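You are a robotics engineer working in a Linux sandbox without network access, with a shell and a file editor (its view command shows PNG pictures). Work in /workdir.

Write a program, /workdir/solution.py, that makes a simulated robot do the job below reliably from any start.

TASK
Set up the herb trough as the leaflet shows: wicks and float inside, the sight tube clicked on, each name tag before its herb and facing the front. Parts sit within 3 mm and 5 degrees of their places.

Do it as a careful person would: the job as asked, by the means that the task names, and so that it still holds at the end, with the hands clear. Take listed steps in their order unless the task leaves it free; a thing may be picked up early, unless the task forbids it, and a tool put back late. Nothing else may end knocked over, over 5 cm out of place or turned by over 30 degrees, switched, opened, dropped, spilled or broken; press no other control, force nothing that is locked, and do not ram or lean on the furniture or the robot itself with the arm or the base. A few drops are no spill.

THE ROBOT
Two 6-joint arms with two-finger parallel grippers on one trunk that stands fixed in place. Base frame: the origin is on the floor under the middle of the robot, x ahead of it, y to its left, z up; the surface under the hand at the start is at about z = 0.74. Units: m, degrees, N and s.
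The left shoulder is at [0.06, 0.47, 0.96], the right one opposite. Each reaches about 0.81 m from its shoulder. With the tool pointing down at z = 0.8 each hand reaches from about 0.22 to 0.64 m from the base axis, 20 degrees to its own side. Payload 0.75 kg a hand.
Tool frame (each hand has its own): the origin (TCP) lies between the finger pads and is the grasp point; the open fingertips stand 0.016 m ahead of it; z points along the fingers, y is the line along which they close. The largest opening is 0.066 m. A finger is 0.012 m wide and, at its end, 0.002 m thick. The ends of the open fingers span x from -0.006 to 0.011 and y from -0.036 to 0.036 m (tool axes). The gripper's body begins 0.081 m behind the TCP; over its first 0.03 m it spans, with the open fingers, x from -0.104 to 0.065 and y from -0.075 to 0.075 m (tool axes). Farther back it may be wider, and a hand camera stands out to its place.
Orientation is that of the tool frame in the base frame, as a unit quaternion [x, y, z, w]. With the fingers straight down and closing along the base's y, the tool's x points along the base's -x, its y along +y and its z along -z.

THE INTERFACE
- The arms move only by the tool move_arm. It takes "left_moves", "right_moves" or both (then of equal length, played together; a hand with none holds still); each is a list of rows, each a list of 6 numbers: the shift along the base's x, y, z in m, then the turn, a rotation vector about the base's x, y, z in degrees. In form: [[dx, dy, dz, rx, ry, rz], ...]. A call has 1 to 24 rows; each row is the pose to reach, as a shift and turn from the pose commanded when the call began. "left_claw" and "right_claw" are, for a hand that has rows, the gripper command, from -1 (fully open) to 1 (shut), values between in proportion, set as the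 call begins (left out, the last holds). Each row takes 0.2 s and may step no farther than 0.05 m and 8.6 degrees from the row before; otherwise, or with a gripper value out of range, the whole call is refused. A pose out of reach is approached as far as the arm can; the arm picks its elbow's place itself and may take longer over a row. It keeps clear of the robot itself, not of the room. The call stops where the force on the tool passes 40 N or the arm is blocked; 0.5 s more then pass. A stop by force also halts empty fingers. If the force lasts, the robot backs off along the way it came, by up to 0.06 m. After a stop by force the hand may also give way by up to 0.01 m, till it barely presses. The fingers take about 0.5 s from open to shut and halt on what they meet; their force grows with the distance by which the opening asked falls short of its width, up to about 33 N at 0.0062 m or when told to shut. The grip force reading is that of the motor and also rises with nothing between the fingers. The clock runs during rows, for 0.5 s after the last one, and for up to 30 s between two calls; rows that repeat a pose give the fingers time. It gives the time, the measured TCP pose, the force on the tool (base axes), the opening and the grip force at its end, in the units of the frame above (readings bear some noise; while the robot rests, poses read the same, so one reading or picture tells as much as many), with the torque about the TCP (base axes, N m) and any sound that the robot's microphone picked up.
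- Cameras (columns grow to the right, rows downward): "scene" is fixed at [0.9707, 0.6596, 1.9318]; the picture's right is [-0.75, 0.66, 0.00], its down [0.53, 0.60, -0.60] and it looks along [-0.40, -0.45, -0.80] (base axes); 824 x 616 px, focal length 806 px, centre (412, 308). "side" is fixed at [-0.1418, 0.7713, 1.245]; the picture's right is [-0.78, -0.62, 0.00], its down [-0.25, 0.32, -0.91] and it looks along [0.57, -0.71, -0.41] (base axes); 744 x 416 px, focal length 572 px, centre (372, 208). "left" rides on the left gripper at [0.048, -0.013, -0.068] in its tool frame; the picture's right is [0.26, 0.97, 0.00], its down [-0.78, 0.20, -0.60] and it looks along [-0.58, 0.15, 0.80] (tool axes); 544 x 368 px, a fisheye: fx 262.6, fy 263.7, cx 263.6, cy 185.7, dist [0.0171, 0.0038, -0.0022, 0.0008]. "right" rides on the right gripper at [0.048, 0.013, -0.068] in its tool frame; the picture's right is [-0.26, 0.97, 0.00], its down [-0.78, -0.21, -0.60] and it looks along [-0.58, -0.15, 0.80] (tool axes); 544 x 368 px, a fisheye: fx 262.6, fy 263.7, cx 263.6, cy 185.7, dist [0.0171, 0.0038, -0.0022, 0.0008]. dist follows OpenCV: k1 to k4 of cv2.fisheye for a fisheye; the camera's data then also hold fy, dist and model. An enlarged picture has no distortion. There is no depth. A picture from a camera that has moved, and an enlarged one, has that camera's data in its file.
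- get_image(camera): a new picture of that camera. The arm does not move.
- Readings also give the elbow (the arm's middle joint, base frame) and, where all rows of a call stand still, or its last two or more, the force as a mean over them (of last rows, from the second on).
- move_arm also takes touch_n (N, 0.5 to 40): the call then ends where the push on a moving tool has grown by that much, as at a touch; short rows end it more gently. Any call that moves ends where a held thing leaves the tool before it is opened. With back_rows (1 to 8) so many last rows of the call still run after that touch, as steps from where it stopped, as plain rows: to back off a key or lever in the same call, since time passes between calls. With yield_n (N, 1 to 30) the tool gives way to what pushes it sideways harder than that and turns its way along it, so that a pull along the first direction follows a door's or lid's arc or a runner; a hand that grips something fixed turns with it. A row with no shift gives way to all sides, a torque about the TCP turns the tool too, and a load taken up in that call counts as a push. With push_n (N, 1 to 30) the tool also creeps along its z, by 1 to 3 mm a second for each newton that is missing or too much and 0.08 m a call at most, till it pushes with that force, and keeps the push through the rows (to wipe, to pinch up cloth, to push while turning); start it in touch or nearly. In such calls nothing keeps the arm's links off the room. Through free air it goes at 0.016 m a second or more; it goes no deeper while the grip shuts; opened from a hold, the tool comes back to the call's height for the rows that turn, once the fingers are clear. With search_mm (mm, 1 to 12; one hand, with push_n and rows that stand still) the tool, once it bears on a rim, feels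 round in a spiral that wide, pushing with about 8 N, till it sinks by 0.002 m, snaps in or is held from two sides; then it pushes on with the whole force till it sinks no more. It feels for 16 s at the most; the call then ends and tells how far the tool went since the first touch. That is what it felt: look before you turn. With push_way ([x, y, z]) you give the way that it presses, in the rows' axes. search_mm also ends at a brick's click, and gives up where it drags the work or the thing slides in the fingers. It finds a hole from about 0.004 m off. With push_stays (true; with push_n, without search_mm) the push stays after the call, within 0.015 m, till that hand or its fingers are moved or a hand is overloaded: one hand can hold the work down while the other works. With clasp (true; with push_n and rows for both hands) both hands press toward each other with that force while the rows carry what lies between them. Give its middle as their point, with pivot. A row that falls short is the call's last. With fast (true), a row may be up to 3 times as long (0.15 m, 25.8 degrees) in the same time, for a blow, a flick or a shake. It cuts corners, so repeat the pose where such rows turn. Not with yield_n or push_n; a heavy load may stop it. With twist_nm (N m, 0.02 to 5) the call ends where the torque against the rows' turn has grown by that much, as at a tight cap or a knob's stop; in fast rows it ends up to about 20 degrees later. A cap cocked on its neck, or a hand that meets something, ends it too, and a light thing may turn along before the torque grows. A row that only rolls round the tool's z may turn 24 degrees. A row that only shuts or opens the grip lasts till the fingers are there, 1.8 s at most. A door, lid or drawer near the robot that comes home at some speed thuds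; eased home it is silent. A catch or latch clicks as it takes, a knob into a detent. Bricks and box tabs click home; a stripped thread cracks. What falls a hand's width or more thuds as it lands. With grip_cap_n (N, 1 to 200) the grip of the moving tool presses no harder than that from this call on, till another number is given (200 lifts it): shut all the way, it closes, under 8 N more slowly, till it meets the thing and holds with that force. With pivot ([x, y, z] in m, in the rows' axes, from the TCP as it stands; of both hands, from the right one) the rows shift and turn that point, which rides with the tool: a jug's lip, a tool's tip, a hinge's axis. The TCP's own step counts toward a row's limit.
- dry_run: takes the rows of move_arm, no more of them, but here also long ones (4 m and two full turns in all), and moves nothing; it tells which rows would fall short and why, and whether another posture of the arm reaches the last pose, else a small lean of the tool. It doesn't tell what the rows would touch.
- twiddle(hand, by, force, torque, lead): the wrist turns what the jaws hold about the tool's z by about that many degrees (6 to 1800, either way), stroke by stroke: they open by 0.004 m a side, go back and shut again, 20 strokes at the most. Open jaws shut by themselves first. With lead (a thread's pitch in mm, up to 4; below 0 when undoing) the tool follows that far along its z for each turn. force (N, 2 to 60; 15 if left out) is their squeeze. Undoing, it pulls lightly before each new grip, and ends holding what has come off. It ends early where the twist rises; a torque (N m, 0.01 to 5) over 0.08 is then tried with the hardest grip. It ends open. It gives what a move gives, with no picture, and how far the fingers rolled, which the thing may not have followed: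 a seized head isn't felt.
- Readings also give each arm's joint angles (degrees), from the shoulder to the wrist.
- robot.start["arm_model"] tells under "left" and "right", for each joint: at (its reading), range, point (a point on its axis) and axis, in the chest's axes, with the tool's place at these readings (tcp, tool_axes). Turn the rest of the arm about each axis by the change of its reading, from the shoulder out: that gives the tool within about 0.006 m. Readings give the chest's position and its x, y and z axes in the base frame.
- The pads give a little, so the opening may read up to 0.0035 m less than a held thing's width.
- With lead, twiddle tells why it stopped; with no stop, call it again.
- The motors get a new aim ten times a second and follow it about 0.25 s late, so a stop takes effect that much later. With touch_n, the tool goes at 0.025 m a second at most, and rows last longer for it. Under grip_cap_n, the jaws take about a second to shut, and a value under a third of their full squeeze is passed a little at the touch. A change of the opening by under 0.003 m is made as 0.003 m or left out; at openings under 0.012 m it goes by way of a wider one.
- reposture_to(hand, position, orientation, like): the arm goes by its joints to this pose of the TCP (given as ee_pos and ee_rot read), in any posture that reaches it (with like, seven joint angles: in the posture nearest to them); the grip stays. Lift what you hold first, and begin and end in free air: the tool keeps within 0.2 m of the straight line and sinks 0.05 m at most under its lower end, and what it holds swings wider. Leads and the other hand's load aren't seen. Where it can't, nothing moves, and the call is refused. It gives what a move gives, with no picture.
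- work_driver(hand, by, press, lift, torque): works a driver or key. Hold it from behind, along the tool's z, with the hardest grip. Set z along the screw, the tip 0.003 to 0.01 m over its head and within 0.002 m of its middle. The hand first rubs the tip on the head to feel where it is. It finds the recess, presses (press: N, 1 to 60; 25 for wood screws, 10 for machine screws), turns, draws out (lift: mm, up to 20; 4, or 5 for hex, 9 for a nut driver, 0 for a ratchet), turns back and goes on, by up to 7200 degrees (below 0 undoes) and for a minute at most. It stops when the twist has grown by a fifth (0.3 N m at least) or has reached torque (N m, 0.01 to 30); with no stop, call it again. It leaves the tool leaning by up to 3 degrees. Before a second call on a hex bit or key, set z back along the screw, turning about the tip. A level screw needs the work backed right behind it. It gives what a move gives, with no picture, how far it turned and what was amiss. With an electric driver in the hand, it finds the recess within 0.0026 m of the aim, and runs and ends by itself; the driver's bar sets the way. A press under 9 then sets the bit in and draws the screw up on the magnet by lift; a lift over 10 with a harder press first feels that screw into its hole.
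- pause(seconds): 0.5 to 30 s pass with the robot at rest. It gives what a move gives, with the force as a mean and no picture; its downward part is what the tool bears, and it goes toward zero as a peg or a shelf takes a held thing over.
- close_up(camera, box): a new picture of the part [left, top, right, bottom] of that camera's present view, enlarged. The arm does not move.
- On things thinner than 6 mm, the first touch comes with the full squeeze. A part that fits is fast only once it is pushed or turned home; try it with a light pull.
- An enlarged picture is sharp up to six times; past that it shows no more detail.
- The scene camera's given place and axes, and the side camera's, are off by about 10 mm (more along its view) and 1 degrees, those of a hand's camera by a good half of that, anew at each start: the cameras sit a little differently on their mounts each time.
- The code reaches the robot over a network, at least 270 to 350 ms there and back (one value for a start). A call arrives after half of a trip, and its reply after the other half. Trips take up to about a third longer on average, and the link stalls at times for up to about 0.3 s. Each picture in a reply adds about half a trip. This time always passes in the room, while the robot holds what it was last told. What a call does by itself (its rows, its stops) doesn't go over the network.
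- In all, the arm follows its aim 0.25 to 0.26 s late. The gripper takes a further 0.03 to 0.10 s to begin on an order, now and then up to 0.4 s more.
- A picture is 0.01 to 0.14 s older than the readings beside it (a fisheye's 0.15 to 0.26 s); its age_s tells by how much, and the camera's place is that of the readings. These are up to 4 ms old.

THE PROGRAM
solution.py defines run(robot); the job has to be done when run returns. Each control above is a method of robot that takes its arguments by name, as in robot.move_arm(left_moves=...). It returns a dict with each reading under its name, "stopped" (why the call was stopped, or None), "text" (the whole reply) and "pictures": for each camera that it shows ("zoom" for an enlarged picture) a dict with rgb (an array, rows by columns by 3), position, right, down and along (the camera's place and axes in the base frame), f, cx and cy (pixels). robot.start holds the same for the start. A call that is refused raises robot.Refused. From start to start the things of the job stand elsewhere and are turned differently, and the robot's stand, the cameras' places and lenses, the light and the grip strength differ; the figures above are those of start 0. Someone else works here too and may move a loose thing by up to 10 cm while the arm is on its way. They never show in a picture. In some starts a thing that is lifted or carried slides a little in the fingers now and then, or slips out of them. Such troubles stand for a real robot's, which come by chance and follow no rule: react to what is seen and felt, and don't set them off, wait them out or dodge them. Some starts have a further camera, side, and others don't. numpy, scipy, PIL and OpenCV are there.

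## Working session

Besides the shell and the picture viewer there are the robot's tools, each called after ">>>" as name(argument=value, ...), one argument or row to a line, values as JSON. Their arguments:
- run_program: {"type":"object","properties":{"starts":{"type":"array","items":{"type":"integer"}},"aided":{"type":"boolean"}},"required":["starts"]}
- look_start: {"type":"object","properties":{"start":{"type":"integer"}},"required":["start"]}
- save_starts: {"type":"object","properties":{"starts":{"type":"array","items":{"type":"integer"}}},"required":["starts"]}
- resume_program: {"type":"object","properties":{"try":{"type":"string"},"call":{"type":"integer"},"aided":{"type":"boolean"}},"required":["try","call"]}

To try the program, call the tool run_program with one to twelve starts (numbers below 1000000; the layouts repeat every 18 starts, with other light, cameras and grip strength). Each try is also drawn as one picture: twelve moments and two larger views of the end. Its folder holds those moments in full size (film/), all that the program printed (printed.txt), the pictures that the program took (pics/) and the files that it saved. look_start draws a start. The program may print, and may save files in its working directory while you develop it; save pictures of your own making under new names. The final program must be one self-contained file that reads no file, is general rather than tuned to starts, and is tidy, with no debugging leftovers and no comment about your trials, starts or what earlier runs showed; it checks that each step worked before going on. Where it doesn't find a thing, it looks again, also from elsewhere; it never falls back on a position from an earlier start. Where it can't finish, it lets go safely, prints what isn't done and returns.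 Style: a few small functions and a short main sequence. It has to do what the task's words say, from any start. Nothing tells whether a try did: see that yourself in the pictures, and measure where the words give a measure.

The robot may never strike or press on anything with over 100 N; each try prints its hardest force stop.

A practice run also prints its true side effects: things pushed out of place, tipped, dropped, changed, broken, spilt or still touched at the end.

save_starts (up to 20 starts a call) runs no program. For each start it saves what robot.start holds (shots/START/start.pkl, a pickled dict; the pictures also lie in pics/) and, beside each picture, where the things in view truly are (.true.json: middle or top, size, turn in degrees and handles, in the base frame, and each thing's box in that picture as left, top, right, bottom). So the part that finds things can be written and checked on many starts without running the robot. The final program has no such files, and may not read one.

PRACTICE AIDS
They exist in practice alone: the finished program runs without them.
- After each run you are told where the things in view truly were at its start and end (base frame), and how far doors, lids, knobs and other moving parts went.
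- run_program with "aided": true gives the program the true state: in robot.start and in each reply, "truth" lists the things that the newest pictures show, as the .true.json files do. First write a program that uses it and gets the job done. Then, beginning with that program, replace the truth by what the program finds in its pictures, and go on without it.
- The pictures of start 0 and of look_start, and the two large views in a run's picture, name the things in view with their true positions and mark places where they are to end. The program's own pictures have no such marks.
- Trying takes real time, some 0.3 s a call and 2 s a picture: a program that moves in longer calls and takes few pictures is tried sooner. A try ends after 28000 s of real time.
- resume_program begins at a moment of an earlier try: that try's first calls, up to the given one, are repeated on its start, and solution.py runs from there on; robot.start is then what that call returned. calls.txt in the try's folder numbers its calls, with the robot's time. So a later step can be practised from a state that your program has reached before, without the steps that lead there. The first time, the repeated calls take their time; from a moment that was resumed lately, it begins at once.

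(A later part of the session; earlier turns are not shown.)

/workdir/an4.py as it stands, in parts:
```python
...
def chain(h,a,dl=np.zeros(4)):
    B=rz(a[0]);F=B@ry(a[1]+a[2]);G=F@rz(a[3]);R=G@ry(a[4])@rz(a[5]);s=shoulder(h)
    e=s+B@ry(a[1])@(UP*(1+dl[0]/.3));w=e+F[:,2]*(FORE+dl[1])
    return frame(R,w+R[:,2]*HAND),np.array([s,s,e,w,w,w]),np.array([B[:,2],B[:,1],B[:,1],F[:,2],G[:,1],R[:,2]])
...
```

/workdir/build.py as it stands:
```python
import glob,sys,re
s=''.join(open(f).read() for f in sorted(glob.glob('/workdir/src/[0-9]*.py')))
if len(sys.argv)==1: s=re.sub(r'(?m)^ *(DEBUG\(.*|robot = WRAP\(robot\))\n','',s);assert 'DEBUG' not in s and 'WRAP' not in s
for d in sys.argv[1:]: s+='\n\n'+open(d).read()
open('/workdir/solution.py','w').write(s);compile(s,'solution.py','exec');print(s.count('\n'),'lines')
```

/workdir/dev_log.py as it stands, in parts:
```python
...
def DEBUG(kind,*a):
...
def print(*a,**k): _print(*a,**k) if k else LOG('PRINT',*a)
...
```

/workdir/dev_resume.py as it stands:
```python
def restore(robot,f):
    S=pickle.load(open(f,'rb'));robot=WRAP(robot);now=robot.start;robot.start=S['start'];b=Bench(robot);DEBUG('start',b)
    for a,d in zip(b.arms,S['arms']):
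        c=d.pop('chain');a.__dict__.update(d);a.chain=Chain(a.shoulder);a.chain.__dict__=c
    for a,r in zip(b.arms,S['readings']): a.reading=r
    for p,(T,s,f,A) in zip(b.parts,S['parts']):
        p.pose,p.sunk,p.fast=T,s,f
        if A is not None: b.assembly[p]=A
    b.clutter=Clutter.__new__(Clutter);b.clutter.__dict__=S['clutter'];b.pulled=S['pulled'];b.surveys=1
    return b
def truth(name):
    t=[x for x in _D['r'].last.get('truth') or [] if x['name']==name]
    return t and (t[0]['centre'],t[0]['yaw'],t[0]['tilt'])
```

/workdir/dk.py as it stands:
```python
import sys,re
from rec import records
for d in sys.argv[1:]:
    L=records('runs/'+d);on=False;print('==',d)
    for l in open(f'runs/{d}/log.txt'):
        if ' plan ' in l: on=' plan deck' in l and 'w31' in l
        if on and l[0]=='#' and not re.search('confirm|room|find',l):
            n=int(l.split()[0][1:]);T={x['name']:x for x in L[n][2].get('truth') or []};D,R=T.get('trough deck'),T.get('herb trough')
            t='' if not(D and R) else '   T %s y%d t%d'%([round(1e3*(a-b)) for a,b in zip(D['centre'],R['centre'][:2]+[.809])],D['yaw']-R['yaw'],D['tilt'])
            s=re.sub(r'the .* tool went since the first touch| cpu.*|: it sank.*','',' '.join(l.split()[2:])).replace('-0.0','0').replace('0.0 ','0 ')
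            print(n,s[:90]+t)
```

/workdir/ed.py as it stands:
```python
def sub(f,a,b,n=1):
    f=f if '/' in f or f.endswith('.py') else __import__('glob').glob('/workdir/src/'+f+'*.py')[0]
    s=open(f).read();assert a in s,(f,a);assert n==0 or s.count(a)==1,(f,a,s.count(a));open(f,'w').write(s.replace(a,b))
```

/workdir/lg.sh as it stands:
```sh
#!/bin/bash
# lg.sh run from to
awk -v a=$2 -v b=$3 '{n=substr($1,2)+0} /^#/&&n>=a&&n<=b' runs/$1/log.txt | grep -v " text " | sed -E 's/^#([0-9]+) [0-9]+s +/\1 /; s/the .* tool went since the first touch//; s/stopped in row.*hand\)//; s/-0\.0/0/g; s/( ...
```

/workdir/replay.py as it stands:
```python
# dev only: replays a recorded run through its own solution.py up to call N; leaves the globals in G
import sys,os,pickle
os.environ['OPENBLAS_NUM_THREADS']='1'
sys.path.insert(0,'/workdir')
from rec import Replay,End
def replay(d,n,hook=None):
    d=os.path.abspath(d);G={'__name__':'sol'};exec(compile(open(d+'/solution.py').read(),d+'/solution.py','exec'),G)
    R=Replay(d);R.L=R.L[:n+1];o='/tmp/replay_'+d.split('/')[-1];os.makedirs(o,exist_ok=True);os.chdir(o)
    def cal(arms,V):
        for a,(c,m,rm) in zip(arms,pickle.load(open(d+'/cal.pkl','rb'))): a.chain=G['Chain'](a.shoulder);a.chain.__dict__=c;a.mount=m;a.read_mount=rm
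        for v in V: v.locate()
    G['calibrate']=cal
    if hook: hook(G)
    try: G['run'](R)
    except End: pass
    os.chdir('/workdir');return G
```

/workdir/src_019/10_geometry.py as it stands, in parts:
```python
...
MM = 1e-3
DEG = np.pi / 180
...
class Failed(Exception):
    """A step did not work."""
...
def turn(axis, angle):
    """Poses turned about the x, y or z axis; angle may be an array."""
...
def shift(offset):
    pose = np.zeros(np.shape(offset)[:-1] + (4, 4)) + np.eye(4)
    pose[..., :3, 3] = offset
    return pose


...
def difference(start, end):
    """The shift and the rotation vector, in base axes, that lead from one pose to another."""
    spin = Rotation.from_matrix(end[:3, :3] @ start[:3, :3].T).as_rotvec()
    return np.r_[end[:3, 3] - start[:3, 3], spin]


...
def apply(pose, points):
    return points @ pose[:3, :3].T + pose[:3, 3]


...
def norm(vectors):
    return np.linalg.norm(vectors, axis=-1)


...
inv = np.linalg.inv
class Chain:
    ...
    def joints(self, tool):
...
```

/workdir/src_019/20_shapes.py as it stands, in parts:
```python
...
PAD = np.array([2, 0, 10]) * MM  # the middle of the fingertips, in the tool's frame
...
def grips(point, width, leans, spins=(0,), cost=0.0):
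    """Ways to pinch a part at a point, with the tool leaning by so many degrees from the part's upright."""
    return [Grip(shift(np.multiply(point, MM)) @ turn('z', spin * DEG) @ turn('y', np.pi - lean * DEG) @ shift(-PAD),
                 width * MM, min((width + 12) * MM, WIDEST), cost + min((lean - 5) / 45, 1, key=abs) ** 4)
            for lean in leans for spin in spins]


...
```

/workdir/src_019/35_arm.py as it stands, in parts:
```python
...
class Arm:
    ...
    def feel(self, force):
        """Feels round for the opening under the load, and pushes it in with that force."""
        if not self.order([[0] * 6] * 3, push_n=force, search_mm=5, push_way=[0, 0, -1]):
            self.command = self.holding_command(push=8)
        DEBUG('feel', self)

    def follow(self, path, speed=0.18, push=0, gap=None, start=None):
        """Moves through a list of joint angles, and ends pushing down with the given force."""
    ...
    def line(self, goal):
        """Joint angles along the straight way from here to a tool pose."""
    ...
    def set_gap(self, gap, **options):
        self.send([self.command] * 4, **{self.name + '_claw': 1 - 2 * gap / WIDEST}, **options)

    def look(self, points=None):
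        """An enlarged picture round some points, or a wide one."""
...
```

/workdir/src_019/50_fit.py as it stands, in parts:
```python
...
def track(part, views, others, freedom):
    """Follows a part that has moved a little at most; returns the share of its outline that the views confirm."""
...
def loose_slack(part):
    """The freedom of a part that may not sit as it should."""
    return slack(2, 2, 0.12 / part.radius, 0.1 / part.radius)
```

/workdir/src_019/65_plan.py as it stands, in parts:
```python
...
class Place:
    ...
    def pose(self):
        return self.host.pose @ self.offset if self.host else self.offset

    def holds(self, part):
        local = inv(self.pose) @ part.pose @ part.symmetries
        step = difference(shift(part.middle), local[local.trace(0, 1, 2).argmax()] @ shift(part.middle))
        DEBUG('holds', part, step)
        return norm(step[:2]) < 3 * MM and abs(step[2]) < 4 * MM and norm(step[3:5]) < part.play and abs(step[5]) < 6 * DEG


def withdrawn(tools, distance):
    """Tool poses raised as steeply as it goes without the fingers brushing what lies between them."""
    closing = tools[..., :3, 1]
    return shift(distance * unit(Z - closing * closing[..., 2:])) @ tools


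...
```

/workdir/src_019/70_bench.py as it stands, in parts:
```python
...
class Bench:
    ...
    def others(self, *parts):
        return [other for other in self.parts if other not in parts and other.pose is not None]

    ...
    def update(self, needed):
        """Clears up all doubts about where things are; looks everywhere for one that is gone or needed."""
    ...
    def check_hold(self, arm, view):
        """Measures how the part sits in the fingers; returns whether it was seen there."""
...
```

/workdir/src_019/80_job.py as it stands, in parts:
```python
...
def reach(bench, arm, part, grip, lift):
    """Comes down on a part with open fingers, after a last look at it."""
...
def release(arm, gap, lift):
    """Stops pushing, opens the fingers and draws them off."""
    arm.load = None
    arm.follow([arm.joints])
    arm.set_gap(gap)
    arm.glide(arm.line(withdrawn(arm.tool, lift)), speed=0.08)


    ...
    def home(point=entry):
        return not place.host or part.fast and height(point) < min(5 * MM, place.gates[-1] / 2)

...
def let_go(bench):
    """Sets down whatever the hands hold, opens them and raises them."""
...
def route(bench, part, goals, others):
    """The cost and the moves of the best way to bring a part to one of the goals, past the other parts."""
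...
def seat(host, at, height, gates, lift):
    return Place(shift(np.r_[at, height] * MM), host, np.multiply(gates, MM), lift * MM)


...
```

```bash
cd /workdir && cat > dev_exp.py <<'E'
def run(robot):
    b=restore(robot,'/workdir/data/snap_019_start85_214.pkl');deck=b.deck;arm=b.arms[0]
    for lean,GX,cases in ((-45,-60,((-3,13),(-3,11.5),(-5,11.5),(-1.5,14),(-5,14.5),(-7,13))),(-45,20,((0,12),(-3,11.5),(-5,10))),(-35,-60,((-1,11.5),(-3,11.5),(-5,12.5)))):
        out=[]
        for y,z in cases:
          try:
                g=grips((GX,14.5+y,z),31,[lean],[270])[0]
                reach(b,arm,deck,g,0.025)
                at=apply(inv(deck.pose),apply(arm.tool,PAD))/MM-[GX,14.5,0]
                arm.set_gap(0);gap=arm.gap;T=arm.tool
                arm.follow(arm.line(shift(.025*Z)@T),speed=.06);t1=truth('trough deck')
                arm.follow([arm.chain.joints(shift(np.multiply(s,MM))@T) for s in ((0,0,45),(0,0,20),(0,0,45),(0,0,25))],speed=.2);t2=truth('trough deck')
                out.append('y%.1f z%.1f:%.1f>%.1f t%s %s'%(at[1],at[2],gap/MM,arm.gap/MM,t1 and t1[2],t2 and t2[2]))
                arm.follow(arm.line(T),speed=.05)
                release(arm,g.opening,0.025)
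          except Failed as e: out.append(str(e));b.update(deck)
        _print(lean,GX,' | '.join(out),truth('trough deck'))
E
python3 build.py dev_log.py dev_resume.py dev_exp.py
```

```text
1849 lines
```

>>> resume_program(
  try="019_start85",
  call=214,
  aided=true,
)

```text
start 85: the program ran to its end; ended at 669 s after 168 calls; force stops 0; side effects: none; picture: runs/023_start85/film.png
truly, at the start (base frame, m): herb trough middle [0.538, -0.017, 0.777], turned -90.0 degrees; trough deck middle [0.485, 0.355, 0.768], turned 2.0 degrees; basil pot middle [0.463, -0.293, 0.806], turned -1.0 degrees; basil name tag middle [0.613, -0.254, 0.769], turned -90.0 degrees; wick stick middle [0.381, 0.053, 0.761], turned 135.0 degrees; chives pot middle [0.565, -0.496, 0.797], turned -174.0 degrees; chives name tag middle [0.508, -0.255, 0.769], turned -90.0 degrees; wick stick middle [0.449, 0.008, 0.761], turned 170.0 degrees; sage pot middle [0.374, -0.433, 0.806], turned 10.0 degrees; sage name tag middle [0.403, -0.255, 0.769], turned -90.0 degrees; wick stick middle [0.364, 0.175, 0.77], turned -64.0 degrees; gauge float middle [0.534, 0.207, 0.793], turned 70.0 degrees; sight tube middle [0.61, 0.23, 0.774], turned 92.0 degrees; herb pot board middle [0.508, -0.315, 0.752], turned -90.0 degrees; trough deck board middle [0.487, 0.3, 0.752], turned -88.0 degrees
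truly, at the end (base frame, m): herb trough middle [0.543, -0.02, 0.777], turned -90.0 degrees; trough deck middle [0.502, 0.33, 0.768], turned 2.0 degrees; basil pot middle [0.463, -0.293, 0.806], turned -1.0 degrees; basil name tag middle [0.613, -0.254, 0.769], turned -90.0 degrees; wick stick middle [0.558, -0.001, 0.766], turned 28.0 degrees; chives pot middle [0.565, -0.496, 0.797], turned -174.0 degrees; chives name tag middle [0.508, -0.255, 0.769], turned -90.0 degrees; wick stick middle [0.557, 0.08, 0.766], turned 174.0 degrees; sage pot middle [0.374, -0.433, 0.806], turned 10.0 degrees; sage name tag middle [0.403, -0.255, 0.769], turned -90.0 degrees; wick stick middle [0.557, -0.08, 0.766], turned -170.0 degrees; gauge float middle [0.565, -0.139, 0.789], turned -33.0 degrees; sight tube middle [0.615, 0.229, 0.774], turned 92.0 degrees; trough deck board middle [0.493, 0.3, 0.752], turned -88.0 degrees; red sock middle [0.508, 0.525, 0.759], its own corners (two of the hem, then the upper outer ends) [[0.585, 0.537, 0.747], [0.481, 0.544, 0.741], [0.499, 0.512, 0.741], [0.496, 0.466, 0.743]], the middle of its top edge [0.533, 0.539, 0.797], 34% lying open; red sock middle [0.761, 0.28, 0.759], its own corners (two of the hem, then the upper outer ends) [[0.805, 0.32, 0.745], [0.744, 0.246, 0.742], [0.774, 0.225, 0.742], [0.717, 0.234, 0.742]], the middle of its top edge [0.76, 0.32, 0.765], 36% lying open
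-45 -60 y-1.9 z12.6:30.2>30.0 t0 0 | y-2.8 z12.8:30.2>30.0 t0 1 | y-4.3 z13.4:30.5>30.0 t2 2 | y-2.4 z13.8:30.2>30.0 t0 0 | the left arm was stopped: stopped in row 4 (left hand): the held thing left the tool; the commanded pose is now the measured one | the left arm was stopped: stopped in row 3 (left hand): the held thing left the tool; the commanded pose is now the measured one ([0.498, 0.339, 0.768], 2.0, 0)
-45 20 y-0.1 z12.2:31.7>29.8 t0 1 | y-2.1 z12.1:30.5>30.0 t1 0 | y-5.4 z14.2:30.5>30.5 t0 0 ([0.503, 0.336, 0.768], 2.0, 0)
-35 -60 y-0.9 z10.8:30.5>30.2 t0 1 | y-2.6 z11.8:30.5>30.5 t1 1 | y-5.4 z12.8:30.7>30.5 t0 0 ([0.502, 0.33, 0.768], 2.0, 0)
```

```bash
cd /workdir && cat ed.py && python3 - <<'E'
from ed import sub
sub('20','''             for grip in grips((x, 14.5, z), 31, range(-45, 46, 5), (90, 270), cost)]''','''             for side, lean in itertools.product((1, -1), range(-45, 46, 5))  # both edges of a finger are to touch its hole
             for grip in grips((x, 14 - side * lean / 25, z), 31, [lean], [90 * side], cost)]''')
sub('80','''def carry(bench, part, move):
''','''def hoist(bench, arm, lift):
    """Raises the load and measures how it sits; the deck is first tried low down, where it cannot swing far."""
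    part, start, hold = arm.load, arm.tool, arm.hold
    for height in [0.018] * (part is bench.deck) + [lift]:
        arm.follow(arm.line(withdrawn(start, height)), speed=0.06)
        seen = bench.check_hold(arm, arm.look(apply(arm.tool @ arm.hold, part.skin)))
        if part is bench.deck and (not seen or norm(difference(hold, arm.hold)[3:]) > 7 * DEG):
            raise Failed('the deck swings in the fingers')


def carry(bench, part, move):
''')
sub('80','''    arm.follow(arm.line(withdrawn(arm.tool, move.start.lift)), speed=0.06)
    seen = bench.check_hold(arm, arm.look(apply(arm.tool @ arm.hold, part.skin)))
    if part is bench.deck and not seen:  # smaller parts may be hidden by the fingers or by leaves
        raise Failed('the deck has swung round in the fingers')
''','''    hoist(bench, arm, move.start.lift)
''')
sub('80','''        if not home():
            arm.feel(6 if part.fast else 24)
            DEBUG('down', part, arm, seated, entry)
''','''        for _ in range(0 if home() else part.ends):
            arm.feel(6 if part.fast else 24)
            DEBUG('down', part, arm, seated, entry)
''')
sub('20','''    fast = True  # false''','''    ends = 1  # a long part may drop into its place one end at a time
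    fast = True  # false''')
sub('20','''    play = 0.9 * DEG
''','''    play = 0.9 * DEG
    ends = 2
''')
E
cat > dev_exp.py <<'E'
def run(robot):
    b=restore(robot,'/workdir/data/snap_019_start85_214.pkl');deck=b.deck
    goal=seat(b.trough,(0,0),58,[35,8],52)
    for k in range(6):
        try:
            b.update(deck)
            c,m=route(b,deck,[goal],b.others(deck));DEBUG('plan',deck,c,m)
            carry(b,deck,m[0])
        except Failed as e: print(str(e));b.doubtful|={deck,b.host};let_go(b)
        _print(truth('trough deck'),truth('herb trough'))
E
python3 build.py dev_log.py dev_resume.py dev_exp.py; grep -h PRINT runs/019_start{83,107,113,122}/log.txt | cut -c1-170
```

```text
def sub(f,a,b,n=1):
    f=f if '/' in f or f.endswith('.py') else __import__('glob').glob('/workdir/src/'+f+'*.py')[0]
    s=open(f).read();assert a in s,(f,a);assert n==0 or s.count(a)==1,(f,a,s.count(a));open(f,'w').write(s.replace(a,b))
1852 lines
#213 402s PRINT Trying again: the deck slipped from the fingers.
#377 713s PRINT Trying again: the chives pot slipped from the fingers.
#431 847s PRINT Trying again: the right arm was stopped: stopped in row 2 (right hand): the force on the tool passed its limit at 40 N (the readings are from after the st
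#652 1289s PRINT The herb trough is set up.
#274 540s PRINT Trying again: the deck slipped from the fingers.
#457 910s PRINT Trying again: the sight tube does not go into its place.
#763 1452s PRINT The herb trough is set up.
#343 675s PRINT Trying again: the basil pot seems out of reach.
#430 863s PRINT Trying again: the basil pot seems out of reach.
#799 1563s PRINT The herb trough is set up.
#284 570s PRINT Trying again: the deck has swung round in the fingers.
#373 738s PRINT Trying again: the sight tube was missed.
#631 1202s PRINT The herb trough is set up.
```

>>> resume_program(
  try="019_start85",
  call=214,
  aided=true,
)

```text
start 85: the program ran to its end; ended at 823 s after 244 calls; force stops 0; side effects: none; picture: runs/024_start85/film.png
truly, at the start (base frame, m): herb trough middle [0.538, -0.017, 0.777], turned -90.0 degrees; trough deck middle [0.485, 0.355, 0.768], turned 2.0 degrees; basil pot middle [0.463, -0.293, 0.806], turned -1.0 degrees; basil name tag middle [0.613, -0.254, 0.769], turned -90.0 degrees; wick stick middle [0.381, 0.053, 0.761], turned 135.0 degrees; chives pot middle [0.565, -0.496, 0.797], turned -174.0 degrees; chives name tag middle [0.508, -0.255, 0.769], turned -90.0 degrees; wick stick middle [0.449, 0.008, 0.761], turned 170.0 degrees; sage pot middle [0.374, -0.433, 0.806], turned 10.0 degrees; sage name tag middle [0.403, -0.255, 0.769], turned -90.0 degrees; wick stick middle [0.364, 0.175, 0.77], turned -64.0 degrees; gauge float middle [0.534, 0.207, 0.793], turned 70.0 degrees; sight tube middle [0.61, 0.23, 0.774], turned 92.0 degrees; herb pot board middle [0.508, -0.315, 0.752], turned -90.0 degrees; trough deck board middle [0.487, 0.3, 0.752], turned -88.0 degrees
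truly, at the end (base frame, m): herb trough middle [0.543, -0.015, 0.777], turned -93.0 degrees; trough deck middle [0.543, -0.018, 0.814], turned -93.0 degrees; basil pot middle [0.463, -0.293, 0.806], turned -1.0 degrees; basil name tag middle [0.613, -0.254, 0.769], turned -90.0 degrees; wick stick middle [0.558, 0.005, 0.766], turned 25.0 degrees; chives pot middle [0.565, -0.496, 0.797], turned -174.0 degrees; chives name tag middle [0.508, -0.255, 0.769], turned -90.0 degrees; wick stick middle [0.562, 0.085, 0.766], turned 170.0 degrees; sage pot middle [0.374, -0.433, 0.806], turned 10.0 degrees; sage name tag middle [0.403, -0.255, 0.769], turned -90.0 degrees; wick stick middle [0.554, -0.076, 0.766], turned -172.0 degrees; gauge float middle [0.559, -0.135, 0.789], turned -30.0 degrees; sight tube middle [0.61, 0.23, 0.774], turned 92.0 degrees; herb trough leaflet middle [0.8, -0.016, 0.873], turned -92.0 degrees; trough deck board middle [0.487, 0.3, 0.752], turned -88.0 degrees; red sock middle [0.761, 0.28, 0.759], its own corners (two of the hem, then the upper outer ends) [[0.805, 0.32, 0.745], [0.744, 0.246, 0.742], [0.774, 0.225, 0.742], [0.717, 0.234, 0.742]], the middle of its top edge [0.76, 0.32, 0.765], 36% lying open
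([0.544, -0.024, 0.814], -90.0, 2) ([0.543, -0.02, 0.777], -90.0, 0)
([0.545, -0.019, 0.809], -92.0, 0) ([0.545, -0.02, 0.777], -92.0, 0)
([0.543, -0.02, 0.814], -91.0, 4) ([0.545, -0.02, 0.777], -92.0, 0)
([0.539, -0.017, 0.809], -91.0, 0) ([0.54, -0.018, 0.777], -91.0, 0)
([0.544, -0.014, 0.809], -93.0, 0) ([0.543, -0.015, 0.777], -93.0, 0)
([0.543, -0.018, 0.814], -93.0, 2) ([0.543, -0.015, 0.777], -93.0, 0)
```

```bash
cd /workdir; python3 dk.py 024_start85 | grep -v "hold deck 1 0.[789]"
```

```text
== 024_start85
0 plan deck 2.5 l w31 l-35/e99>l-34/e49 [0.544, 021, 0.798]   T [-58, 375, -41] y92 t0
7 at (0.4 -0.5 0.5|-0.1 -0.3 0.3) [-2. 1. 2.]   T [-58, 375, -41] y92 t0
8 grip gap 30.2 22.2   T [-57, 375, -40] y92 t0
17 above (0.3 -0.7 39.5|-0.1 -0.2 0) [ 0. -1. 1.]   T [1, -3, 41] y0 t1
23 down (0.1 -0.9 13.2|-0.3 -0.1 -0.1) [ 0. -1. 2.] 0.4 0.8 0.6 0.9 0.7 0.6   T [0, -3, 14] y0 t1
25 above (-0.7 -0.5 12.4|0 0.1 -0.1) [ 1. -1. -2.]   T [0, -2, 14] y0 t1
29 down (0.7 -2.2 3.8|-0.9 -0.5 0) [ 0. -1. 3.] -0.4 2.1 2.9 4.9   T [1, -4, 5] y0 t2
33 holds deck (4.1 0.4 3.1|0.9 -1.3 0.2)   T [1, -4, 5] y0 t2
40 plan deck 2.3 r w31 l35/e48>l34/e49 [0.543, 021, 0.798]   T [1, -4, 5] y0 t2
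46 at (0.8 3.0 1.1|0.7 -0.5 0.3) [-1. -2. 3.]   T [1, -4, 5] y0 t2
47 grip gap 30.2 21.7   T [1, -2, 5] y0 t2
59 above (-0.1 0.4 38.1|0.1 0.2 0) [ 3. 3. -3.]   T [0, -1, 39] y-1 t0
65 down (-0.3 -0.7 10.0|-0.3 0.1 0.1) [-4. -3. 2.] 0.2 0.4 -0.4 -1.3 0.7 -2.2   T [0, -2, 11] y-1 t0
66 above (0.5 0.1 10.3|-0.1 -0.1 0.1) [ 1. 2. -1.]   T [1, -1, 11] y-1 t0
69 down (2.0 1.2 4.7|0 -0.7 0.2) [-6. -6. 8.] 1.3 3.7 7.6   T [2, 0, 5] y0 t5
70 feel : [0027, 0023, 0053] stopped in row 3 (right hand)   T [-1, -1, 0] y0 t0
70 down (-0.6 -0.8 -0.7|0.3 -0.8 0.2) [-2. -4. 0.]   T [-1, -1, 0] y0 t0
71 feel : [0.0026, 0.0012, 0022]   T [1, 0, 0] y0 t0
71 down (2.5 1.1 -3.3|0.6 -2.0 -1.6) [-10. -12. 9.]   T [1, 0, 0] y0 t0
75 holds deck (-1.4 1.7 -0.2|0 0 -1.1)   T [0, 1, 0] y0 t0
75 plan deck 2.1 r w31 l-34/e48>l-34/e50 [0.543, 021, 0.798]   T [0, 1, 0] y0 t0
88 at (-0.7 0.2 0.6|-0.2 0.1 -0.2) [-4. -6. 0.]   T [0, 1, 0] y0 t0
89 grip gap 30.2 22.1   T [0, 0, 1] y0 t0
98 above (0.1 -0.6 36.4|-0.1 0.2 0.1) [0. 2. 1.]   T [-2, -2, 38] y1 t1
103 down (0.4 -1.8 8.4|-0.4 -0.1 -0.2) [3. 2. 0.] -4.2 -2.6 -1.0 -1.1 -3.9   T [-2, -3, 9] y1 t1
109 above (0.2 0.2 10.5|0.1 -0.2 0) [-0. -0. -2.]   T [-2, -1, 12] y1 t1
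112 down (0.7 1.4 3.4|0.1 -0.6 0.1) [-5. -6. 6.] 1.4 2.6 6.4   T [-2, 0, 5] y1 t4
116 holds deck (0.1 -2.0 1.8|-0.5 -0.2 0.8)   T [-2, 0, 5] y1 t4
116 plan deck 2.2 l w31 l34/e48>l34/e48 [0.546, 019, 0.798]   T [-2, 0, 5] y1 t4
126 at (-0.4 0.9 0.5|0.2 0.2 0) [-2. 2. -0.]   T [-2, 0, 5] y1 t4
127 grip gap 30.7 21.7   T [-3, 0, 6] y1 t5
136 above (0 0.6 38.7|0.2 0 0) [ 10. -11. -3.]   T [2, 1, 40] y0 t1
142 down (-0.4 -0.6 11.4|0.1 0.2 0.0) [ 2. -0. 2.] -5.4 -2.9 -1.1 -0.3 -1.3 -0.5   T [2, 0, 12] y1 t1
142 above (-0.4 -0.6 11.4|0.1 0.2 0.0) [ 2. -0. 2.]   T [2, 0, 12] y1 t1
145 down (1.7 -1.6 4.8|-0.4 -0.4 0.0) [-1. 1. 6.] 0.3 1.8 6.9   T [2, -1, 5] y0 t5
146 feel : [0034, 0.0027, 0049] stopped in row 3 (left hand)   T [-1, 2, 1] y1 t0
146 down (-1.2 1.2 -0.5|-0.3 -0.5 0.3) [-10. 10. -0.]   T [-1, 2, 1] y1 t0
147 feel : [0051, 0.0024, 0017]   T [-1, 0, 0] y0 t0
147 down (-3.7 1.7 -1.4|-1.1 -2.9 0.3) [ 1. -0. 9.]   T [-1, 0, 0] y0 t0
151 holds deck (-2.7 -3.7 -0.2|0.2 0 -0.1)   T [-1, 1, 0] y0 t0
160 plan deck 3.2 r w31 l40/e54>l40/e53 [0.54, 018, 0.798]   T [-1, 1, 0] y0 t0
167 at (0.6 -0.6 -0.3|-0.2 -0.1 -0.1) [ 7. 9. -3.]   T [-1, 1, 0] y0 t0
168 grip gap 30.5 22.5   T [-1, 0, 0] y0 t0
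172 hold deck 1 0.65 (-1.1 0 1.2|-0.3 0.4 0.7)   T [-1, -1, 45] y0 t1
177 above (-0.6 -0.7 37.6|-0.3 0.3 0.2) [2. 2. 2.]   T [2, 0, 37] y-1 t1
183 down (0 -0.3 10.9|0 -0.1 0.1) [ 0. -1. 1.] -0.7 -0.9 -1.3 -1.0 -1.3 -1.1   T [3, 0, 11] y-1 t1
183 above (0 -0.3 10.9|0 -0.1 0.1) [ 0. -1. 1.]   T [3, 0, 11] y-1 t1
185 down (2.0 0.2 7.1|0.2 -0.7 -0.1) [-0. -1. 5.] 2.6 5.6   T [4, 0, 7] y0 t3
191 above (-0.2 0.3 11.2|0.1 -0.1 0.1) [ 4. 6. -2.]   T [1, 0, 11] y0 t3
194 down (1.6 0.7 5.2|0.3 -0.6 -0.2) [ -9. -12. 7.] -0.1 4.0 8.4   T [3, 0, 5] y-1 t5
195 feel : [0011, 0023, 0054] stopped in row 3 (right hand)   T [0, 0, 0] y0 t0
195 down (1.1 -1.4 -0.9|0.9 -1.3 0.4) [-2. -4. 1.]   T [0, 0, 0] y0 t0
196 feel : [0.0032, 0.004, 0.0004]   T [1, 1, 0] y0 t0
196 down (4.7 3.2 -0.5|1.3 -2.6 -0.7) [ -8. -12. 9.]   T [1, 1, 0] y0 t0
200 holds deck (-3.7 2.5 -0.2|-0.1 0 -0.9)   T [1, 1, 0] y0 t0
207 plan deck 3.2 l w31 l-35/e53>l-35/e53 [0.544, 015, 0.798]   T [1, 1, 0] y0 t0
214 at (0.9 -0.5 0.3|0 -0.6 0.1) [ 4. -3. -1.]   T [1, 1, 0] y0 t0
215 grip gap 30.2 21.6   T [1, 0, 1] y0 t0
224 above (-0.7 0.1 36.5|0.1 0.1 0.1) [ 1. -1. 1.]   T [0, -2, 38] y0 t1
229 down (0.2 1.0 8.9|0.3 0.1 0.5) [ 1. -1. 1.] -1.3 -0.4 -0.9 -1.5 -2.5   T [0, -1, 11] y1 t1
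236 above (0.3 -1.1 12.3|0 -0.2 -0.2) [ 7. -9. -2.]   T [1, -2, 14] y0 t0
240 down (0.4 -0.5 2.6|-0.2 -0.3 0.1) [-5. 5. 7.] -1.9 -1.2 0.9 5.2   T [1, -1, 5] y0 t2
244 holds deck (2.8 -0.1 2.8|0.5 -1.2 0.1)   T [0, -3, 5] y0 t2
```

```bash
cd /workdir && python3 - <<'E'
from ed import sub
sub('80','''        for _ in range(0 if home() else part.ends):
            arm.feel(6 if part.fast else 24)
''','''        if not home():
            arm.feel(6 if part.fast else 24)
''')
sub('20','''    ends = 1  # a long part may drop into its place one end at a time
''','')
sub('20','''    ends = 2
''','')
sub('80','''    for push in (16, 26):
''','''    if isinstance(part, Deck) and place.host and height() < 13 * MM:  # it drops in edge by edge, and is judged by sight afterwards
        for _ in range(np.digitize(height(), [2 * MM, 5.3 * MM])):
            arm.feel(6)
            DEBUG('down', part, arm, seated, entry)
        return True
    for push in (16, 26):
''')
sub('80','''> 0.65 and place.holds(part):
''','''> 0.65 and place.holds(part) and part is not bench.deck:
''')
E
cat src/50_fit.py; cat src/55_find.py | sed -n 1,200p
```

```text
# ---------------------------------------------------------------- fitting a part's outline to the edges in pictures

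LIKELY, SURE = 0.5, 0.78  # shares of an outline that edges in the pictures confirm


def covers(corners, pixels):
    """Whether each pixel lies in the patch that the corners span."""
    hull = cv2.convexHull(corners.astype(np.float32))
    return np.array([cv2.pointPolygonTest(hull, pixel, False) > 0 for pixel in pixels.tolist()])


def outline(part, view, others):
    """Points on the part (in its own frame) that lie on a visible outline, their normals in the picture and colours."""
    eye, found = apply(inv(part.pose), view.eye), []
    surroundings = [(owner, piece) for owner in [part, *others] if norm((owner.pose - part.pose)[:3, 3]) < 0.12
                    for piece in owner.pieces if piece.colour in HERBS.values()]
    for piece in part.pieces:
        if piece.colour is None:
            continue
        ways = piece.corners - eye
        axis = unit(np.clip(eye, piece.low, piece.high) - eye)
        across = np.linalg.svd(axis[None])[2][1:]
        order = cv2.convexHull((ways @ across.T / (ways @ axis + 1e-9)[:, None]).astype(np.float32), returnPoints=False)
        loop = piece.corners[np.r_[order.ravel(), order[0]]]
        length = np.r_[0, np.cumsum(norm(np.diff(loop, axis=0)))]
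        stations = np.linspace(0.3 * MM, length[-1], 30 + int(150 * length[-1]), endpoint=False)
        edge = np.searchsorted(length, stations) - 1
        along = unit(loop[edge + 1] - loop[edge])
        points = loop[edge] + along * (stations - length[edge])[:, None]
        out = unit(np.cross(points - eye, along))
        out *= np.sign(((points - piece.corners.mean(0)) * out).sum(1))[:, None]
        pixels, ahead, outside = view.pixels(apply(part.pose, np.array([points, points + MM * along, points + MM * out])))
        normals = unit(ahead - pixels)[:, ::-1] * [1, -1]
        normals *= np.sign((normals * (outside - pixels)).sum(1))[:, None]
        keep = points[:, 2] > part.sunk - 0.1 * MM
        for owner, twin in surroundings:
            if twin is not piece and twin.colour == piece.colour:
                keep &= ~covers(view.pixels(apply(owner.pose, twin.corners)), 1.5 * outside - 0.5 * pixels)
        found.append((points[keep], normals[keep], np.full(keep.sum(), piece.colour)))
    points, normals, colours = map(np.concatenate, zip(*found))
    seen = view.shows(apply(part.pose, points), [part, *others])
    return points[seen], normals[seen], colours[seen]


def edge_profiles(view, points, normals, colours, reach):
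    """Along each normal: offsets in pixels, how sharply the picture changes there, and how like the part's edge that is."""
    pixel = max(1.0, view.focal / 600)
    span = np.maximum(reach * view.focal / view.depth(points), 2.5 * pixel)[:, None]
    step = max(0.5 * pixel, span.max() / 50)
    offsets = np.arange(-int(span.max() / step) - 5, int(span.max() / step) + 6) * step
    lines = view.pixels(points)[:, None] + normals[:, None] * offsets[:, None]
    sideways = normals[:, None, ::-1] * [pixel, -pixel]
    rgb = np.mean([view.colours(lines + k * sideways) for k in (-1, 0, 1)], 0, np.float32)
    roots = np.sqrt(rgb)
    sharpness = norm(roots[:, 6:-2] - roots[:, 2:-6])
    agreement = np.ones_like(sharpness)
    for colour in set(colours) - {'any'}:
        tones = tone(rgb[colours == colour], colour)
        inside = 1 if colour in ('light', 'dark') else np.clip(1.3 + 4 * tones[:, :-8], 0, 1)
        agreement[colours == colour] = np.clip((tones[:, :-8] - tones[:, 8:]) / 0.12, 0, 1) * inside
    light = tone(rgb, 'light')  # in the shade, pale things take on the colour of what is round them
    shaded = np.clip((light[:, 8:] - light[:, :-8]) / 0.12, 0, 1) * np.clip((5 - light[:, :-8]) / 0.2, 0, 0.8)
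    agreement = np.maximum(agreement, shaded * (colours == 'pale')[:, None])
    offsets = offsets[4:-4]
    peaks = (sharpness >= np.roll(sharpness, 1, 1)) & (sharpness >= np.roll(sharpness, -1, 1)) & (abs(offsets) <= span)
    return offsets, sharpness, np.minimum(sharpness, np.sqrt(sharpness)) * agreement * peaks


def edge_slopes(part, view, points, normals):
    """How far a step of the part moves each outline point outward, and the size of a pixel there."""
    outward = np.c_[normals, -(normals * view.rays(view.pixels(points))[:, :2]).sum(1)] @ view.pose[:3, :3].T
    return np.c_[outward, np.cross(points - part.pose[:3, 3], outward)], view.depth(points) / view.focal


def seek(part, views, others, freedom):
    """Moves the part to where, within that freedom, most of its outline has an edge nearby; returns that share.

    Each row of freedom is a step (shift and turn) by which the pose may well be off.
    """
    freedom = freedom[freedom.any(1)]
    steps = scatter(2000, len(freedom)) @ freedom
    total, count = np.zeros(len(steps)), 5
    for view in views:
        points, normals, colours = (entry[::1 + len(views) // 3] for entry in outline(part, view, others))
        if len(points):
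            points = apply(part.pose, points)
            slopes, pixel = edge_slopes(part, view, points, normals)
            outward = steps @ slopes.T
            offsets, _, merit = edge_profiles(view, points, normals, colours, abs(outward).max())
            merit = cv2.blur(cv2.dilate(np.minimum(merit, 1), np.ones((1, 5))), (7, 1))
            columns = np.rint((outward / pixel - offsets[0]) / (offsets[1] - offsets[0])).astype(int)
            total += merit[np.arange(len(points)), np.clip(columns, 0, len(offsets) - 1)].sum(1)
            count += len(points)
    part.pose = moved(part.pose, steps[total.argmax()])
    return total.max() / count


def fit(part, views, others, freedom, start):
    """Moves the part onto the nearest edges, and no farther from start than they call for; returns the share confirmed."""
    x = np.linalg.lstsq(freedom.T, difference(start, part.pose), rcond=None)[0]
    for stage, reach in enumerate(np.geomspace(4 * MM, 1.2 * MM, 4)):
        if stage % 2 == 0:
            outlines = [(view, *outline(part, view, others)) for view in views]
        rows = [nearest_edges(part, *entry, reach) for entry in outlines if len(entry[1])]
        if not rows:
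            return 0.0
        slopes, misses, clarity, blur = map(np.concatenate, zip(*rows))
        slopes, change = slopes @ freedom.T, 0 * x
        for scale in (1, 0.5, 0.25, 0.25):
            weights = clarity ** 2 / (1 + ((misses - slopes @ change) / (scale * reach + blur)) ** 2) ** 2
            weighted = slopes.T * weights / (2 * blur + 0.1 * reach) ** 2
            change = np.linalg.solve(weighted @ slopes + np.eye(len(x)), weighted @ misses - x)
        x = x + change
        part.pose = moved(start, x @ freedom)
    return ((abs(misses - slopes @ change) < 2.5 * blur) & (clarity > 0.4)).sum() / max(len(misses) + 2, 14 * len(views))


def nearest_edges(part, view, points, normals, colours, reach):
    """For each outline point: how a step moves it outward, how far out its edge lies, how clear and how blurred."""
    points = apply(part.pose, points)
    offsets, sharpness, merit = edge_profiles(view, points, normals, colours, reach)
    best = np.clip((merit * (1 - 0.5 * abs(offsets) / offsets[-1])).argmax(1), 1, len(offsets) - 2)
    rows = np.arange(len(best))
    before, top, after = (sharpness[rows, best + k] for k in (-1, 0, 1))
    fraction = np.clip((after - before) / np.maximum(2 * (2 * top - before - after), 1e-6), -1, 1)
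    slopes, pixel = edge_slopes(part, view, points, normals)
    misses = (offsets[best] + (offsets[1] - offsets[0]) * fraction) * pixel
    return slopes, misses, np.minimum(merit[rows, best] / 0.8, 1), 0.2 * MM + 0.4 * pixel


def track(part, views, others, freedom):
    """Follows a part that has moved a little at most; returns the share of its outline that the views confirm."""
    start, best, best_share = part.pose, part.pose, 0.0
    for width in (0, 3, 8):
        part.pose = start
        if width:
            seek(part, views, others, width * freedom)
        share = fit(part, views, others, max(1, width / 2) * freedom, start) - 0.02 * width
        if share > max(best_share, LIKELY):
            best, best_share = part.pose, share
        if best_share > SURE:
            break
    part.pose = best
    return best_share


def face_lettering(tag, views, others):
    """Turns the tag's pose round if its lettering is on the other side; unseen lettering is taken to face the robot."""
    evidence = 0.01 * tag.pose[0, 1]
    for view, side in itertools.product(views, (-1, 1)):
        points = apply(tag.pose, grid(range(-12, 13), [2 * side], range(22, 29)) * MM)
        way = view.eye - points[0]
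        detail = side * way @ tag.pose[:3, 1] / (way @ way) * view.focal * MM
        if detail > 0.5 and view.shows(points, others).all():
            contrast = np.log(view.colours(view.pixels(points)[None])[..., :2].mean(-1) + 8).std()
            evidence -= side * detail * min(contrast - 0.11, 0.1)
            DEBUG('text', tag.name, side, round(detail, 2), round(contrast, 2))
    if evidence < 0:
        tag.pose = tag.pose @ turn('z', np.pi)


def slack(across, upward, tilt, spin):
    """The freedom of a resting thing, from mm and degrees."""
    return np.diag([across * MM, across * MM, upward * MM, tilt * DEG, tilt * DEG, spin * DEG])


def loose_slack(part):
    """The freedom of a part that may not sit as it should."""
    return slack(2, 2, 0.12 / part.radius, 0.1 / part.radius)


# ---------------------------------------------------------------- finding parts

class Voxels:
    """Cells that fill the space over the table."""
    CELL = np.array([3, 3, 6]) * MM
    ORIGIN = np.array([0.15, -0.75, TABLE + 3 * MM])
    SIZE = (230, 470, 22)
    STRIDES = np.array([SIZE[1] * SIZE[2], SIZE[2], 1])

    @classmethod
    def tally(cls, views, parts, colour):
        """In how many views each cell shows the colour, shows wood, and shows anything but the given parts."""
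        counts = np.zeros((3, cls.SIZE[2], *cls.SIZE[:2]), np.uint8)
        for view in views:
            bits = (view.mask(colour) + 2 * view.mask('wood') + 4) * view.beside(parts)
            lens = np.array([[view.focal, 0, view.centre[0]], [0, view.focal, view.centre[1]], Z])
            for level in range(cls.SIZE[2]):
                plane = np.c_[cls.CELL * Y, cls.CELL * X, cls.ORIGIN + level * cls.CELL * Z - view.eye]
                warp = lens @ view.pose[:3, :3].T @ plane
                flat = cv2.warpPerspective(bits, warp, cls.SIZE[1::-1], flags=cv2.INTER_NEAREST | cv2.WARP_INVERSE_MAP)
                flat *= np.arange(cls.SIZE[1]) * warp[2, 0] > -np.arange(cls.SIZE[0])[:, None] * warp[2, 1] - warp[2, 2]
                for k in range(3):
                    counts[k, level] += flat >> k & 1
        return np.moveaxis(counts, 1, -1)

    @classmethod
    def candidates(cls, part, counts, stances, supports):
        """Poses in which the part fills cells of its colour and has none round it, best first."""
        body = Piece(None, np.concatenate([piece.corners for piece in part.pieces if piece.colour == part.colour]) / MM)
        middle, size = (body.low + body.high) / 2, norm(body.high - body.low)
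        margin = 6 * MM + 0.06 * size
        probes = scatter(6000, 3) * ((body.high - body.low) / 2 + margin)
        distances = body.distance(middle + probes)
        inside, around = probes[abs(distances + 2 * MM) < 1.2 * MM][:70], probes[(distances > 3 * MM) & (distances < margin)]
        votes = counts[0] / (np.float32(0.8) * (counts[0] + counts[1]) + np.float32(0.2) * counts[2] + 0.5)
        width = int(1.6 * np.median(body.high - body.low) / cls.CELL[0]) + 4
        votes, found = (votes - 0.7 * ndimage.grey_opening(votes, (width, width, 1))).ravel(), []

        def mean_votes(cells, points):
            offsets = np.rint(points / cls.CELL).astype(int) @ cls.STRIDES
            return sum(votes.take(cells + offset, mode='clip') for offset in offsets) / len(offsets)

        for stance, support in itertools.product(stances, supports):
            height = support + apply(stance, middle)[2]
            level = round((height - cls.ORIGIN[2]) / cls.CELL[2])
            cells = grid(*[range(0, count, 1 + (size > 0.06)) for count in cls.SIZE[:2]], [level])
            cells = cells[votes.take(cells @ cls.STRIDES, mode='clip') >= (0.1 if size < 0.06 else 0.01 if size < 0.2 else 0)]
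            round_about = len(part.symmetries) > 1 and abs(stance[2, 2]) > 0.9
            for heading in [0] if round_about else np.arange(0, 360, 5 if size > 0.2 else 15) * DEG:
                pose = turn('z', heading) @ stance
                inner, outer = inside @ pose[:3, :3].T, around @ pose[:3, :3].T
                outer = outer[abs(outer[:, 2]) < inner[:, 2].max() + 2 * MM][:70]
                merit = mean_votes(cells @ cls.STRIDES, inner) - 0.8 * mean_votes(cells @ cls.STRIDES, outer)
                for _ in range(min(len(cells), 12 if round_about else 4)):
                    best = merit.argmax()
                    place = np.r_[(cls.ORIGIN + cells[best] * cls.CELL)[:2], height]
                    found.append((merit[best], shift(place - apply(pose, middle)) @ pose))
                    merit[norm(cells - cells[best]) < 8] = -1
        return [pose for merit, pose in sorted(found, key=lambda entry: -entry[0]) if merit > 0.1]

    @classmethod
    def ring_candidates(cls, views, parts):
        """Poses, however tilted, in which the deck has its yellow and blue rings on cells of these colours, best first."""
        votes, middles, found = [], [], []
        for colour in ('yellow', 'blue'):
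            counts = cls.tally(views, parts, colour)
            votes.append((counts[0] / (counts[2] + np.float32(1))) ** 3)
            dense = ndimage.gaussian_filter(votes[-1], [8, 8, 2])
            peaks = np.argwhere((dense == ndimage.maximum_filter(dense, 5)) & (dense > 1e-4))
            middles.append(cls.ORIGIN + peaks * cls.CELL)
        rings = [ring(15, 30, at=at) * MM for at in POT_PLACES[1:]]
        middle, steps = np.mean(rings, (0, 1)), scatter(1000, 6) * [0.012, 0.012, 0.012, 0.9, 0.4, 0.3]
        for yellow, blue in itertools.product(*middles):
            if abs(norm(blue - yellow) - 0.08) < 0.04:
                pose = shift((yellow + blue) / 2) @ turn('z', np.arctan2(*(blue - yellow)[1::-1]))
                for step in (steps * 0.75 ** stage for stage in range(8)):
                    poses = pose @ shift(step[:, :3]) @ turn('z', step[:, 5]) @ turn('y', step[:, 4]) @ turn('x', step[:, 3])
                    cells = [(carried(poses, points - middle) - cls.ORIGIN) / cls.CELL for points in rings]
                    merit = np.prod([ndimage.map_coordinates(vote, at.T, order=1).mean(0) for vote, at in zip(votes, cells)], 0)
                    pose = poses[merit.argmax()]
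                found.append((merit.max(), pose @ shift(-middle)))
        return [pose for merit, pose in sorted(found, key=lambda entry: -entry[0])]


def impossible(part, others):
    """Whether the part hangs in the air or reaches well into another."""
    skin, core = apply(part.pose, np.array([part.skin, (part.skin + part.middle) / 2]))
    if part.radius < 0.1 and skin[:, 2].min() > BOARD + 0.012 and clearance(skin, others).min() > 0.01:
        return True
    return any((piece.distance(apply(inv(other.pose), core)) < 0).mean() > 0.3 for other in others for piece in other.solids)


def best_views(part, views, others, count=6):
    """The views that show the part best, from different sides."""
    points, chosen = apply(part.pose, part.skin[::1 + len(part.skin) // 30]), []
    ways = np.array([view.eye for view in views]) - points.mean(0)
    merit = np.array([view.shows(points, others).mean() ** 2 * np.sqrt(view.focal / 300) for view in views]) / norm(ways)
    while len(chosen) < count and merit.max() > 0.3:
        chosen.append(views[merit.argmax()])
        merit *= np.minimum(norm(unit(ways) - unit(ways[merit.argmax()])) / 0.4, 1)
    return chosen


def find(part, views, others, supports):
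    """Gives the part the pose at which the views show it best, or none; returns how much of its outline they confirm."""
    counts, tried, best, best_share = Voxels.tally(views, others, part.colour), [], None, LIKELY

    def candidates(stances):
        if isinstance(part, Deck) and not stances:
            return Voxels.ring_candidates(views, others)
        return Voxels.candidates(part, counts, stances, supports)

    marks = np.array([[0, 0, 0], 0.05 * Z, 0.04 * X * (len(part.symmetries) == 1)])
    for stances, tilt in ((part.stances[:1], 0.5), (part.stances[1:], 8)):
        before = len(tried)
        for part.pose in candidates(stances) if best_share < SURE else []:
            if any(norm(apply(part.pose, marks) - old).max() < 0.025 for old in tried) or impossible(part, others):
                continue
            tried.append(apply(part.pose, marks))
            chosen = best_views(part, views, others)
            share = seek(part, chosen, others, slack(9 + 60 * part.radius, 0, 0, 20 - 90 * part.radius))
            freedom = slack(5, 4, tilt, 6)
            if share > 0.27:
                share = fit(part, chosen, others, freedom, part.pose)
            if 0.4 < share < SURE:
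                seek(part, chosen, others, freedom)
                share = fit(part, chosen, others, freedom, part.pose)
            share *= 1 if part.upright else 0.93
            DEBUG('cand', part, share)
            if share > best_share and len(best_views(part, views, others)) > 1 and not impossible(part, others):
                best, best_share = part.pose, share
            if len(tried) - before >= (3 if best_share > SURE else 15):
                break
    part.pose = best
    return best_share
```

```bash
cd /workdir && cat > t_half.py <<'E'
from replay import replay
import numpy as np
for n in (266,323):
    G=replay('runs/019_start85',n);globals().update({k:v for k,v in G.items() if k not in('print','__name__')});b=G['_D']['b'];deck=b.deck;goal=seat(b.trough,(0,0),58,[35,8],52)
    print(n,len(b.views),G['_s'](difference(shift(deck.middle),inv(goal.pose)@deck.pose@shift(deck.middle))))
    V=b.views;true=deck.pose
    for k in range(0,len(V),3):
      for off in ((0,0,0,0),(0,-2,1.8,.8),(2,2,0,-1),(-3,1,0,1)):
        deck.pose=goal.pose@shift(np.array(off[:3])*MM)@turn('z',off[3]*DEG)
        s=track(deck,V[k:k+3],b.others(deck),loose_slack(deck))
        print('  ',k,off,'%.2f'%s,G['_s'](difference(shift(deck.middle),inv(goal.pose)@deck.pose@shift(deck.middle))),goal.holds(deck))
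E
python3 t_half.py
```

```text
266 3 (0.5 0.0 3.5|-0.1 -1.6 0.4)
   0 (0, 0, 0, 0) 0.92 (0.5 0.0 3.5|-0.1 -1.6 0.4) False
   0 (0, -2, 1.8, 0.8) 0.92 (0.5 0.0 3.5|-0.1 -1.6 0.4) False
   0 (2, 2, 0, -1) 0.92 (0.5 0.0 3.5|-0.1 -1.6 0.4) False
   0 (-3, 1, 0, 1) 0.92 (0.5 0.0 3.5|-0.1 -1.6 0.4) False
323 6 (0.2 0.8 3.8|4.4 -0.2 0.6)
   0 (0, 0, 0, 0) 0.82 (0.2 0.2 4.4|4.1 -0.2 0.4) False
   0 (0, -2, 1.8, 0.8) 0.82 (0.1 0.2 4.4|4.1 -0.1 0.4) False
   0 (2, 2, 0, -1) 0.82 (0.2 0.2 4.4|4.1 -0.2 0.3) False
   0 (-3, 1, 0, 1) 0.82 (0.1 0.2 4.4|4.1 -0.1 0.4) False
   3 (0, 0, 0, 0) 0.97 (0.2 0.8 3.8|4.2 -0.1 0.6) False
   3 (0, -2, 1.8, 0.8) 0.97 (0.2 0.8 3.8|4.2 -0.1 0.6) False
   3 (2, 2, 0, -1) 0.97 (0.2 0.8 3.8|4.2 -0.1 0.6) False
   3 (-3, 1, 0, 1) 0.97 (0.2 0.8 3.8|4.2 -0.1 0.6) False
```

```bash
cd /workdir && ./lg.sh 019_start83 370 475 150; echo; ./lg.sh 019_start113 320 470 150 | grep -v confirm
```

```text
373 at (1.1 .5 .3|.1 -.2 .1) [-2.  .  2.]
374 grip gap 57.3 22.1
376 hold chives pot 1 .94 (.1 .0 1.0|.1 -.6 .0)
377 PRINT Trying again: the chives pot slipped from the fingers.
387 confirm deck 3 .96 (.1 .6 -.1|.1 -.3 .1)
387 confirm deck 3 .96 (.0 .0 0|.0 -.1 .0)
394 confirm deck 3 .84 (-.4 .5 .0|.0 .0 .0)
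394 confirm chives pot 3 .00 (.0 .0 .0|.0 .0 .0)
394 find chives pot .89 ([0.502, -.615, .768], 'lying')
402 confirm deck 3 .00 (.0 .0 .0|.0 .0 .0)
402 confirm chives pot 3 .88 (-.4 .3 .9|-.2 .3 -.2)
402 plan chives pot 4.5 r w58 l-14/e90>l-14/e132 [0.324, -.591, .77] r w58 l-49/e134>l40/e91 [0.459, 06, .777]
402 room [4.4, 5.1] 0 []
405 confirm chives pot 1 .79 (-.3 -1.3 0|-.1 0 -.1)
409 at (-.7 1.0 -.6|.4 .0 -.2) [-1.  . -1.]
410 grip gap 56.6 22.2
412 hold chives pot 1 .00 (.0 .0 .0|0 0 .0)
415 hold chives pot 1 .00 (.0 0 .0|0 0 .0)
417 hold chives pot 1 .00 (0 .0 .0|0 0 .0)
421 hold chives pot 1 .00 (.0 .0 0|0 .0 .0)
423 hold chives pot 1 .00 (.0 .0 .0|.0 0 0)
431 PRINT Trying again: the right arm was stopped: : the force on the tool passed its limit at 40 N (the readings are from after the stop); the comman
443 confirm deck 3 .98 (.4 -.9 -.1|-.3 .0 -.2)
443 confirm deck 3 .98 (.0 -.1 -.1|-.1 .0 0)
450 confirm deck 3 .00 (.0 .0 .0|.0 .0 .0)
450 confirm chives pot 3 .81 (2.8 .7 -15.5|3.7 -.7 .1)
450 plan chives pot 5.2 r w58 l33/e106>l29/e127 [0.324, -.591, .77] r w58 l-49/e134>l39/e56 [0.46, 061, .777]
450 room [5.0, 5.7] 0 []
452 confirm chives pot 1 .78 (0 .1 0|-.3 .1 -.3)
457 at (1.0 -.2 .2|-.1 0 .2) [ 7. -2. -4.] 4.2 8.6
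458 grip gap 56.6 21.6
460 hold chives pot 1 .82 (1.7 -.1 2.7|.0 -3.6 -.2)
463 hold chives pot 1 .90 (.1 0 .2|-.1 -.2 -.1)
465 hold chives pot 1 .89 (.0 0 .1|0 0 0)
466 above (-1.0 1.4 3.3|.2 .1 .2) [ 2. -1.  2.]
468 down (.7 0 -.9|-.1 -.4 -.2) [-4.  2.  7.] .8 2.0
472 confirm chives pot 1 .93 (-.1 .1 -.3|0 0 -.2)
472 holds chives pot (.3 -.1 .1|.2 .0 0)
472 plan chives pot 2.0 r w58 l-50/e134>l39/e56 [0.46, 061, .777]
475 confirm chives pot 1 .89 (0 2.1 0|.7 .0 .1)

321 down (-.2 -.2 .1|.0 .0 .1) [-5. -. 12.] .2 3.1
325 holds chives pot (.2 -.4 .2|0 -.1 -.1)
325 plan basil pot inf
325 room [inf, inf, inf, 10.3] .075 []
325 plan deck 1.7 l w51 l29/e50>l29/e74 [0.477, 006, .798]
331 at (.1 .7 -.9|.3 .3 0) [-.  .  3.]
332 grip gap 49.5 27.7
343 plan basil pot inf
343 room [inf] 0 []
343 PRINT Trying again: the basil pot seems out of reach.
409 find basil pot .67 ([0.693, 068, .769], 'lying')
416 find basil pot .66 ([0.694, 068, .769], 'lying')
430 plan basil pot inf
430 room [inf] 0 []
430 PRINT Trying again: the basil pot seems out of reach.
```

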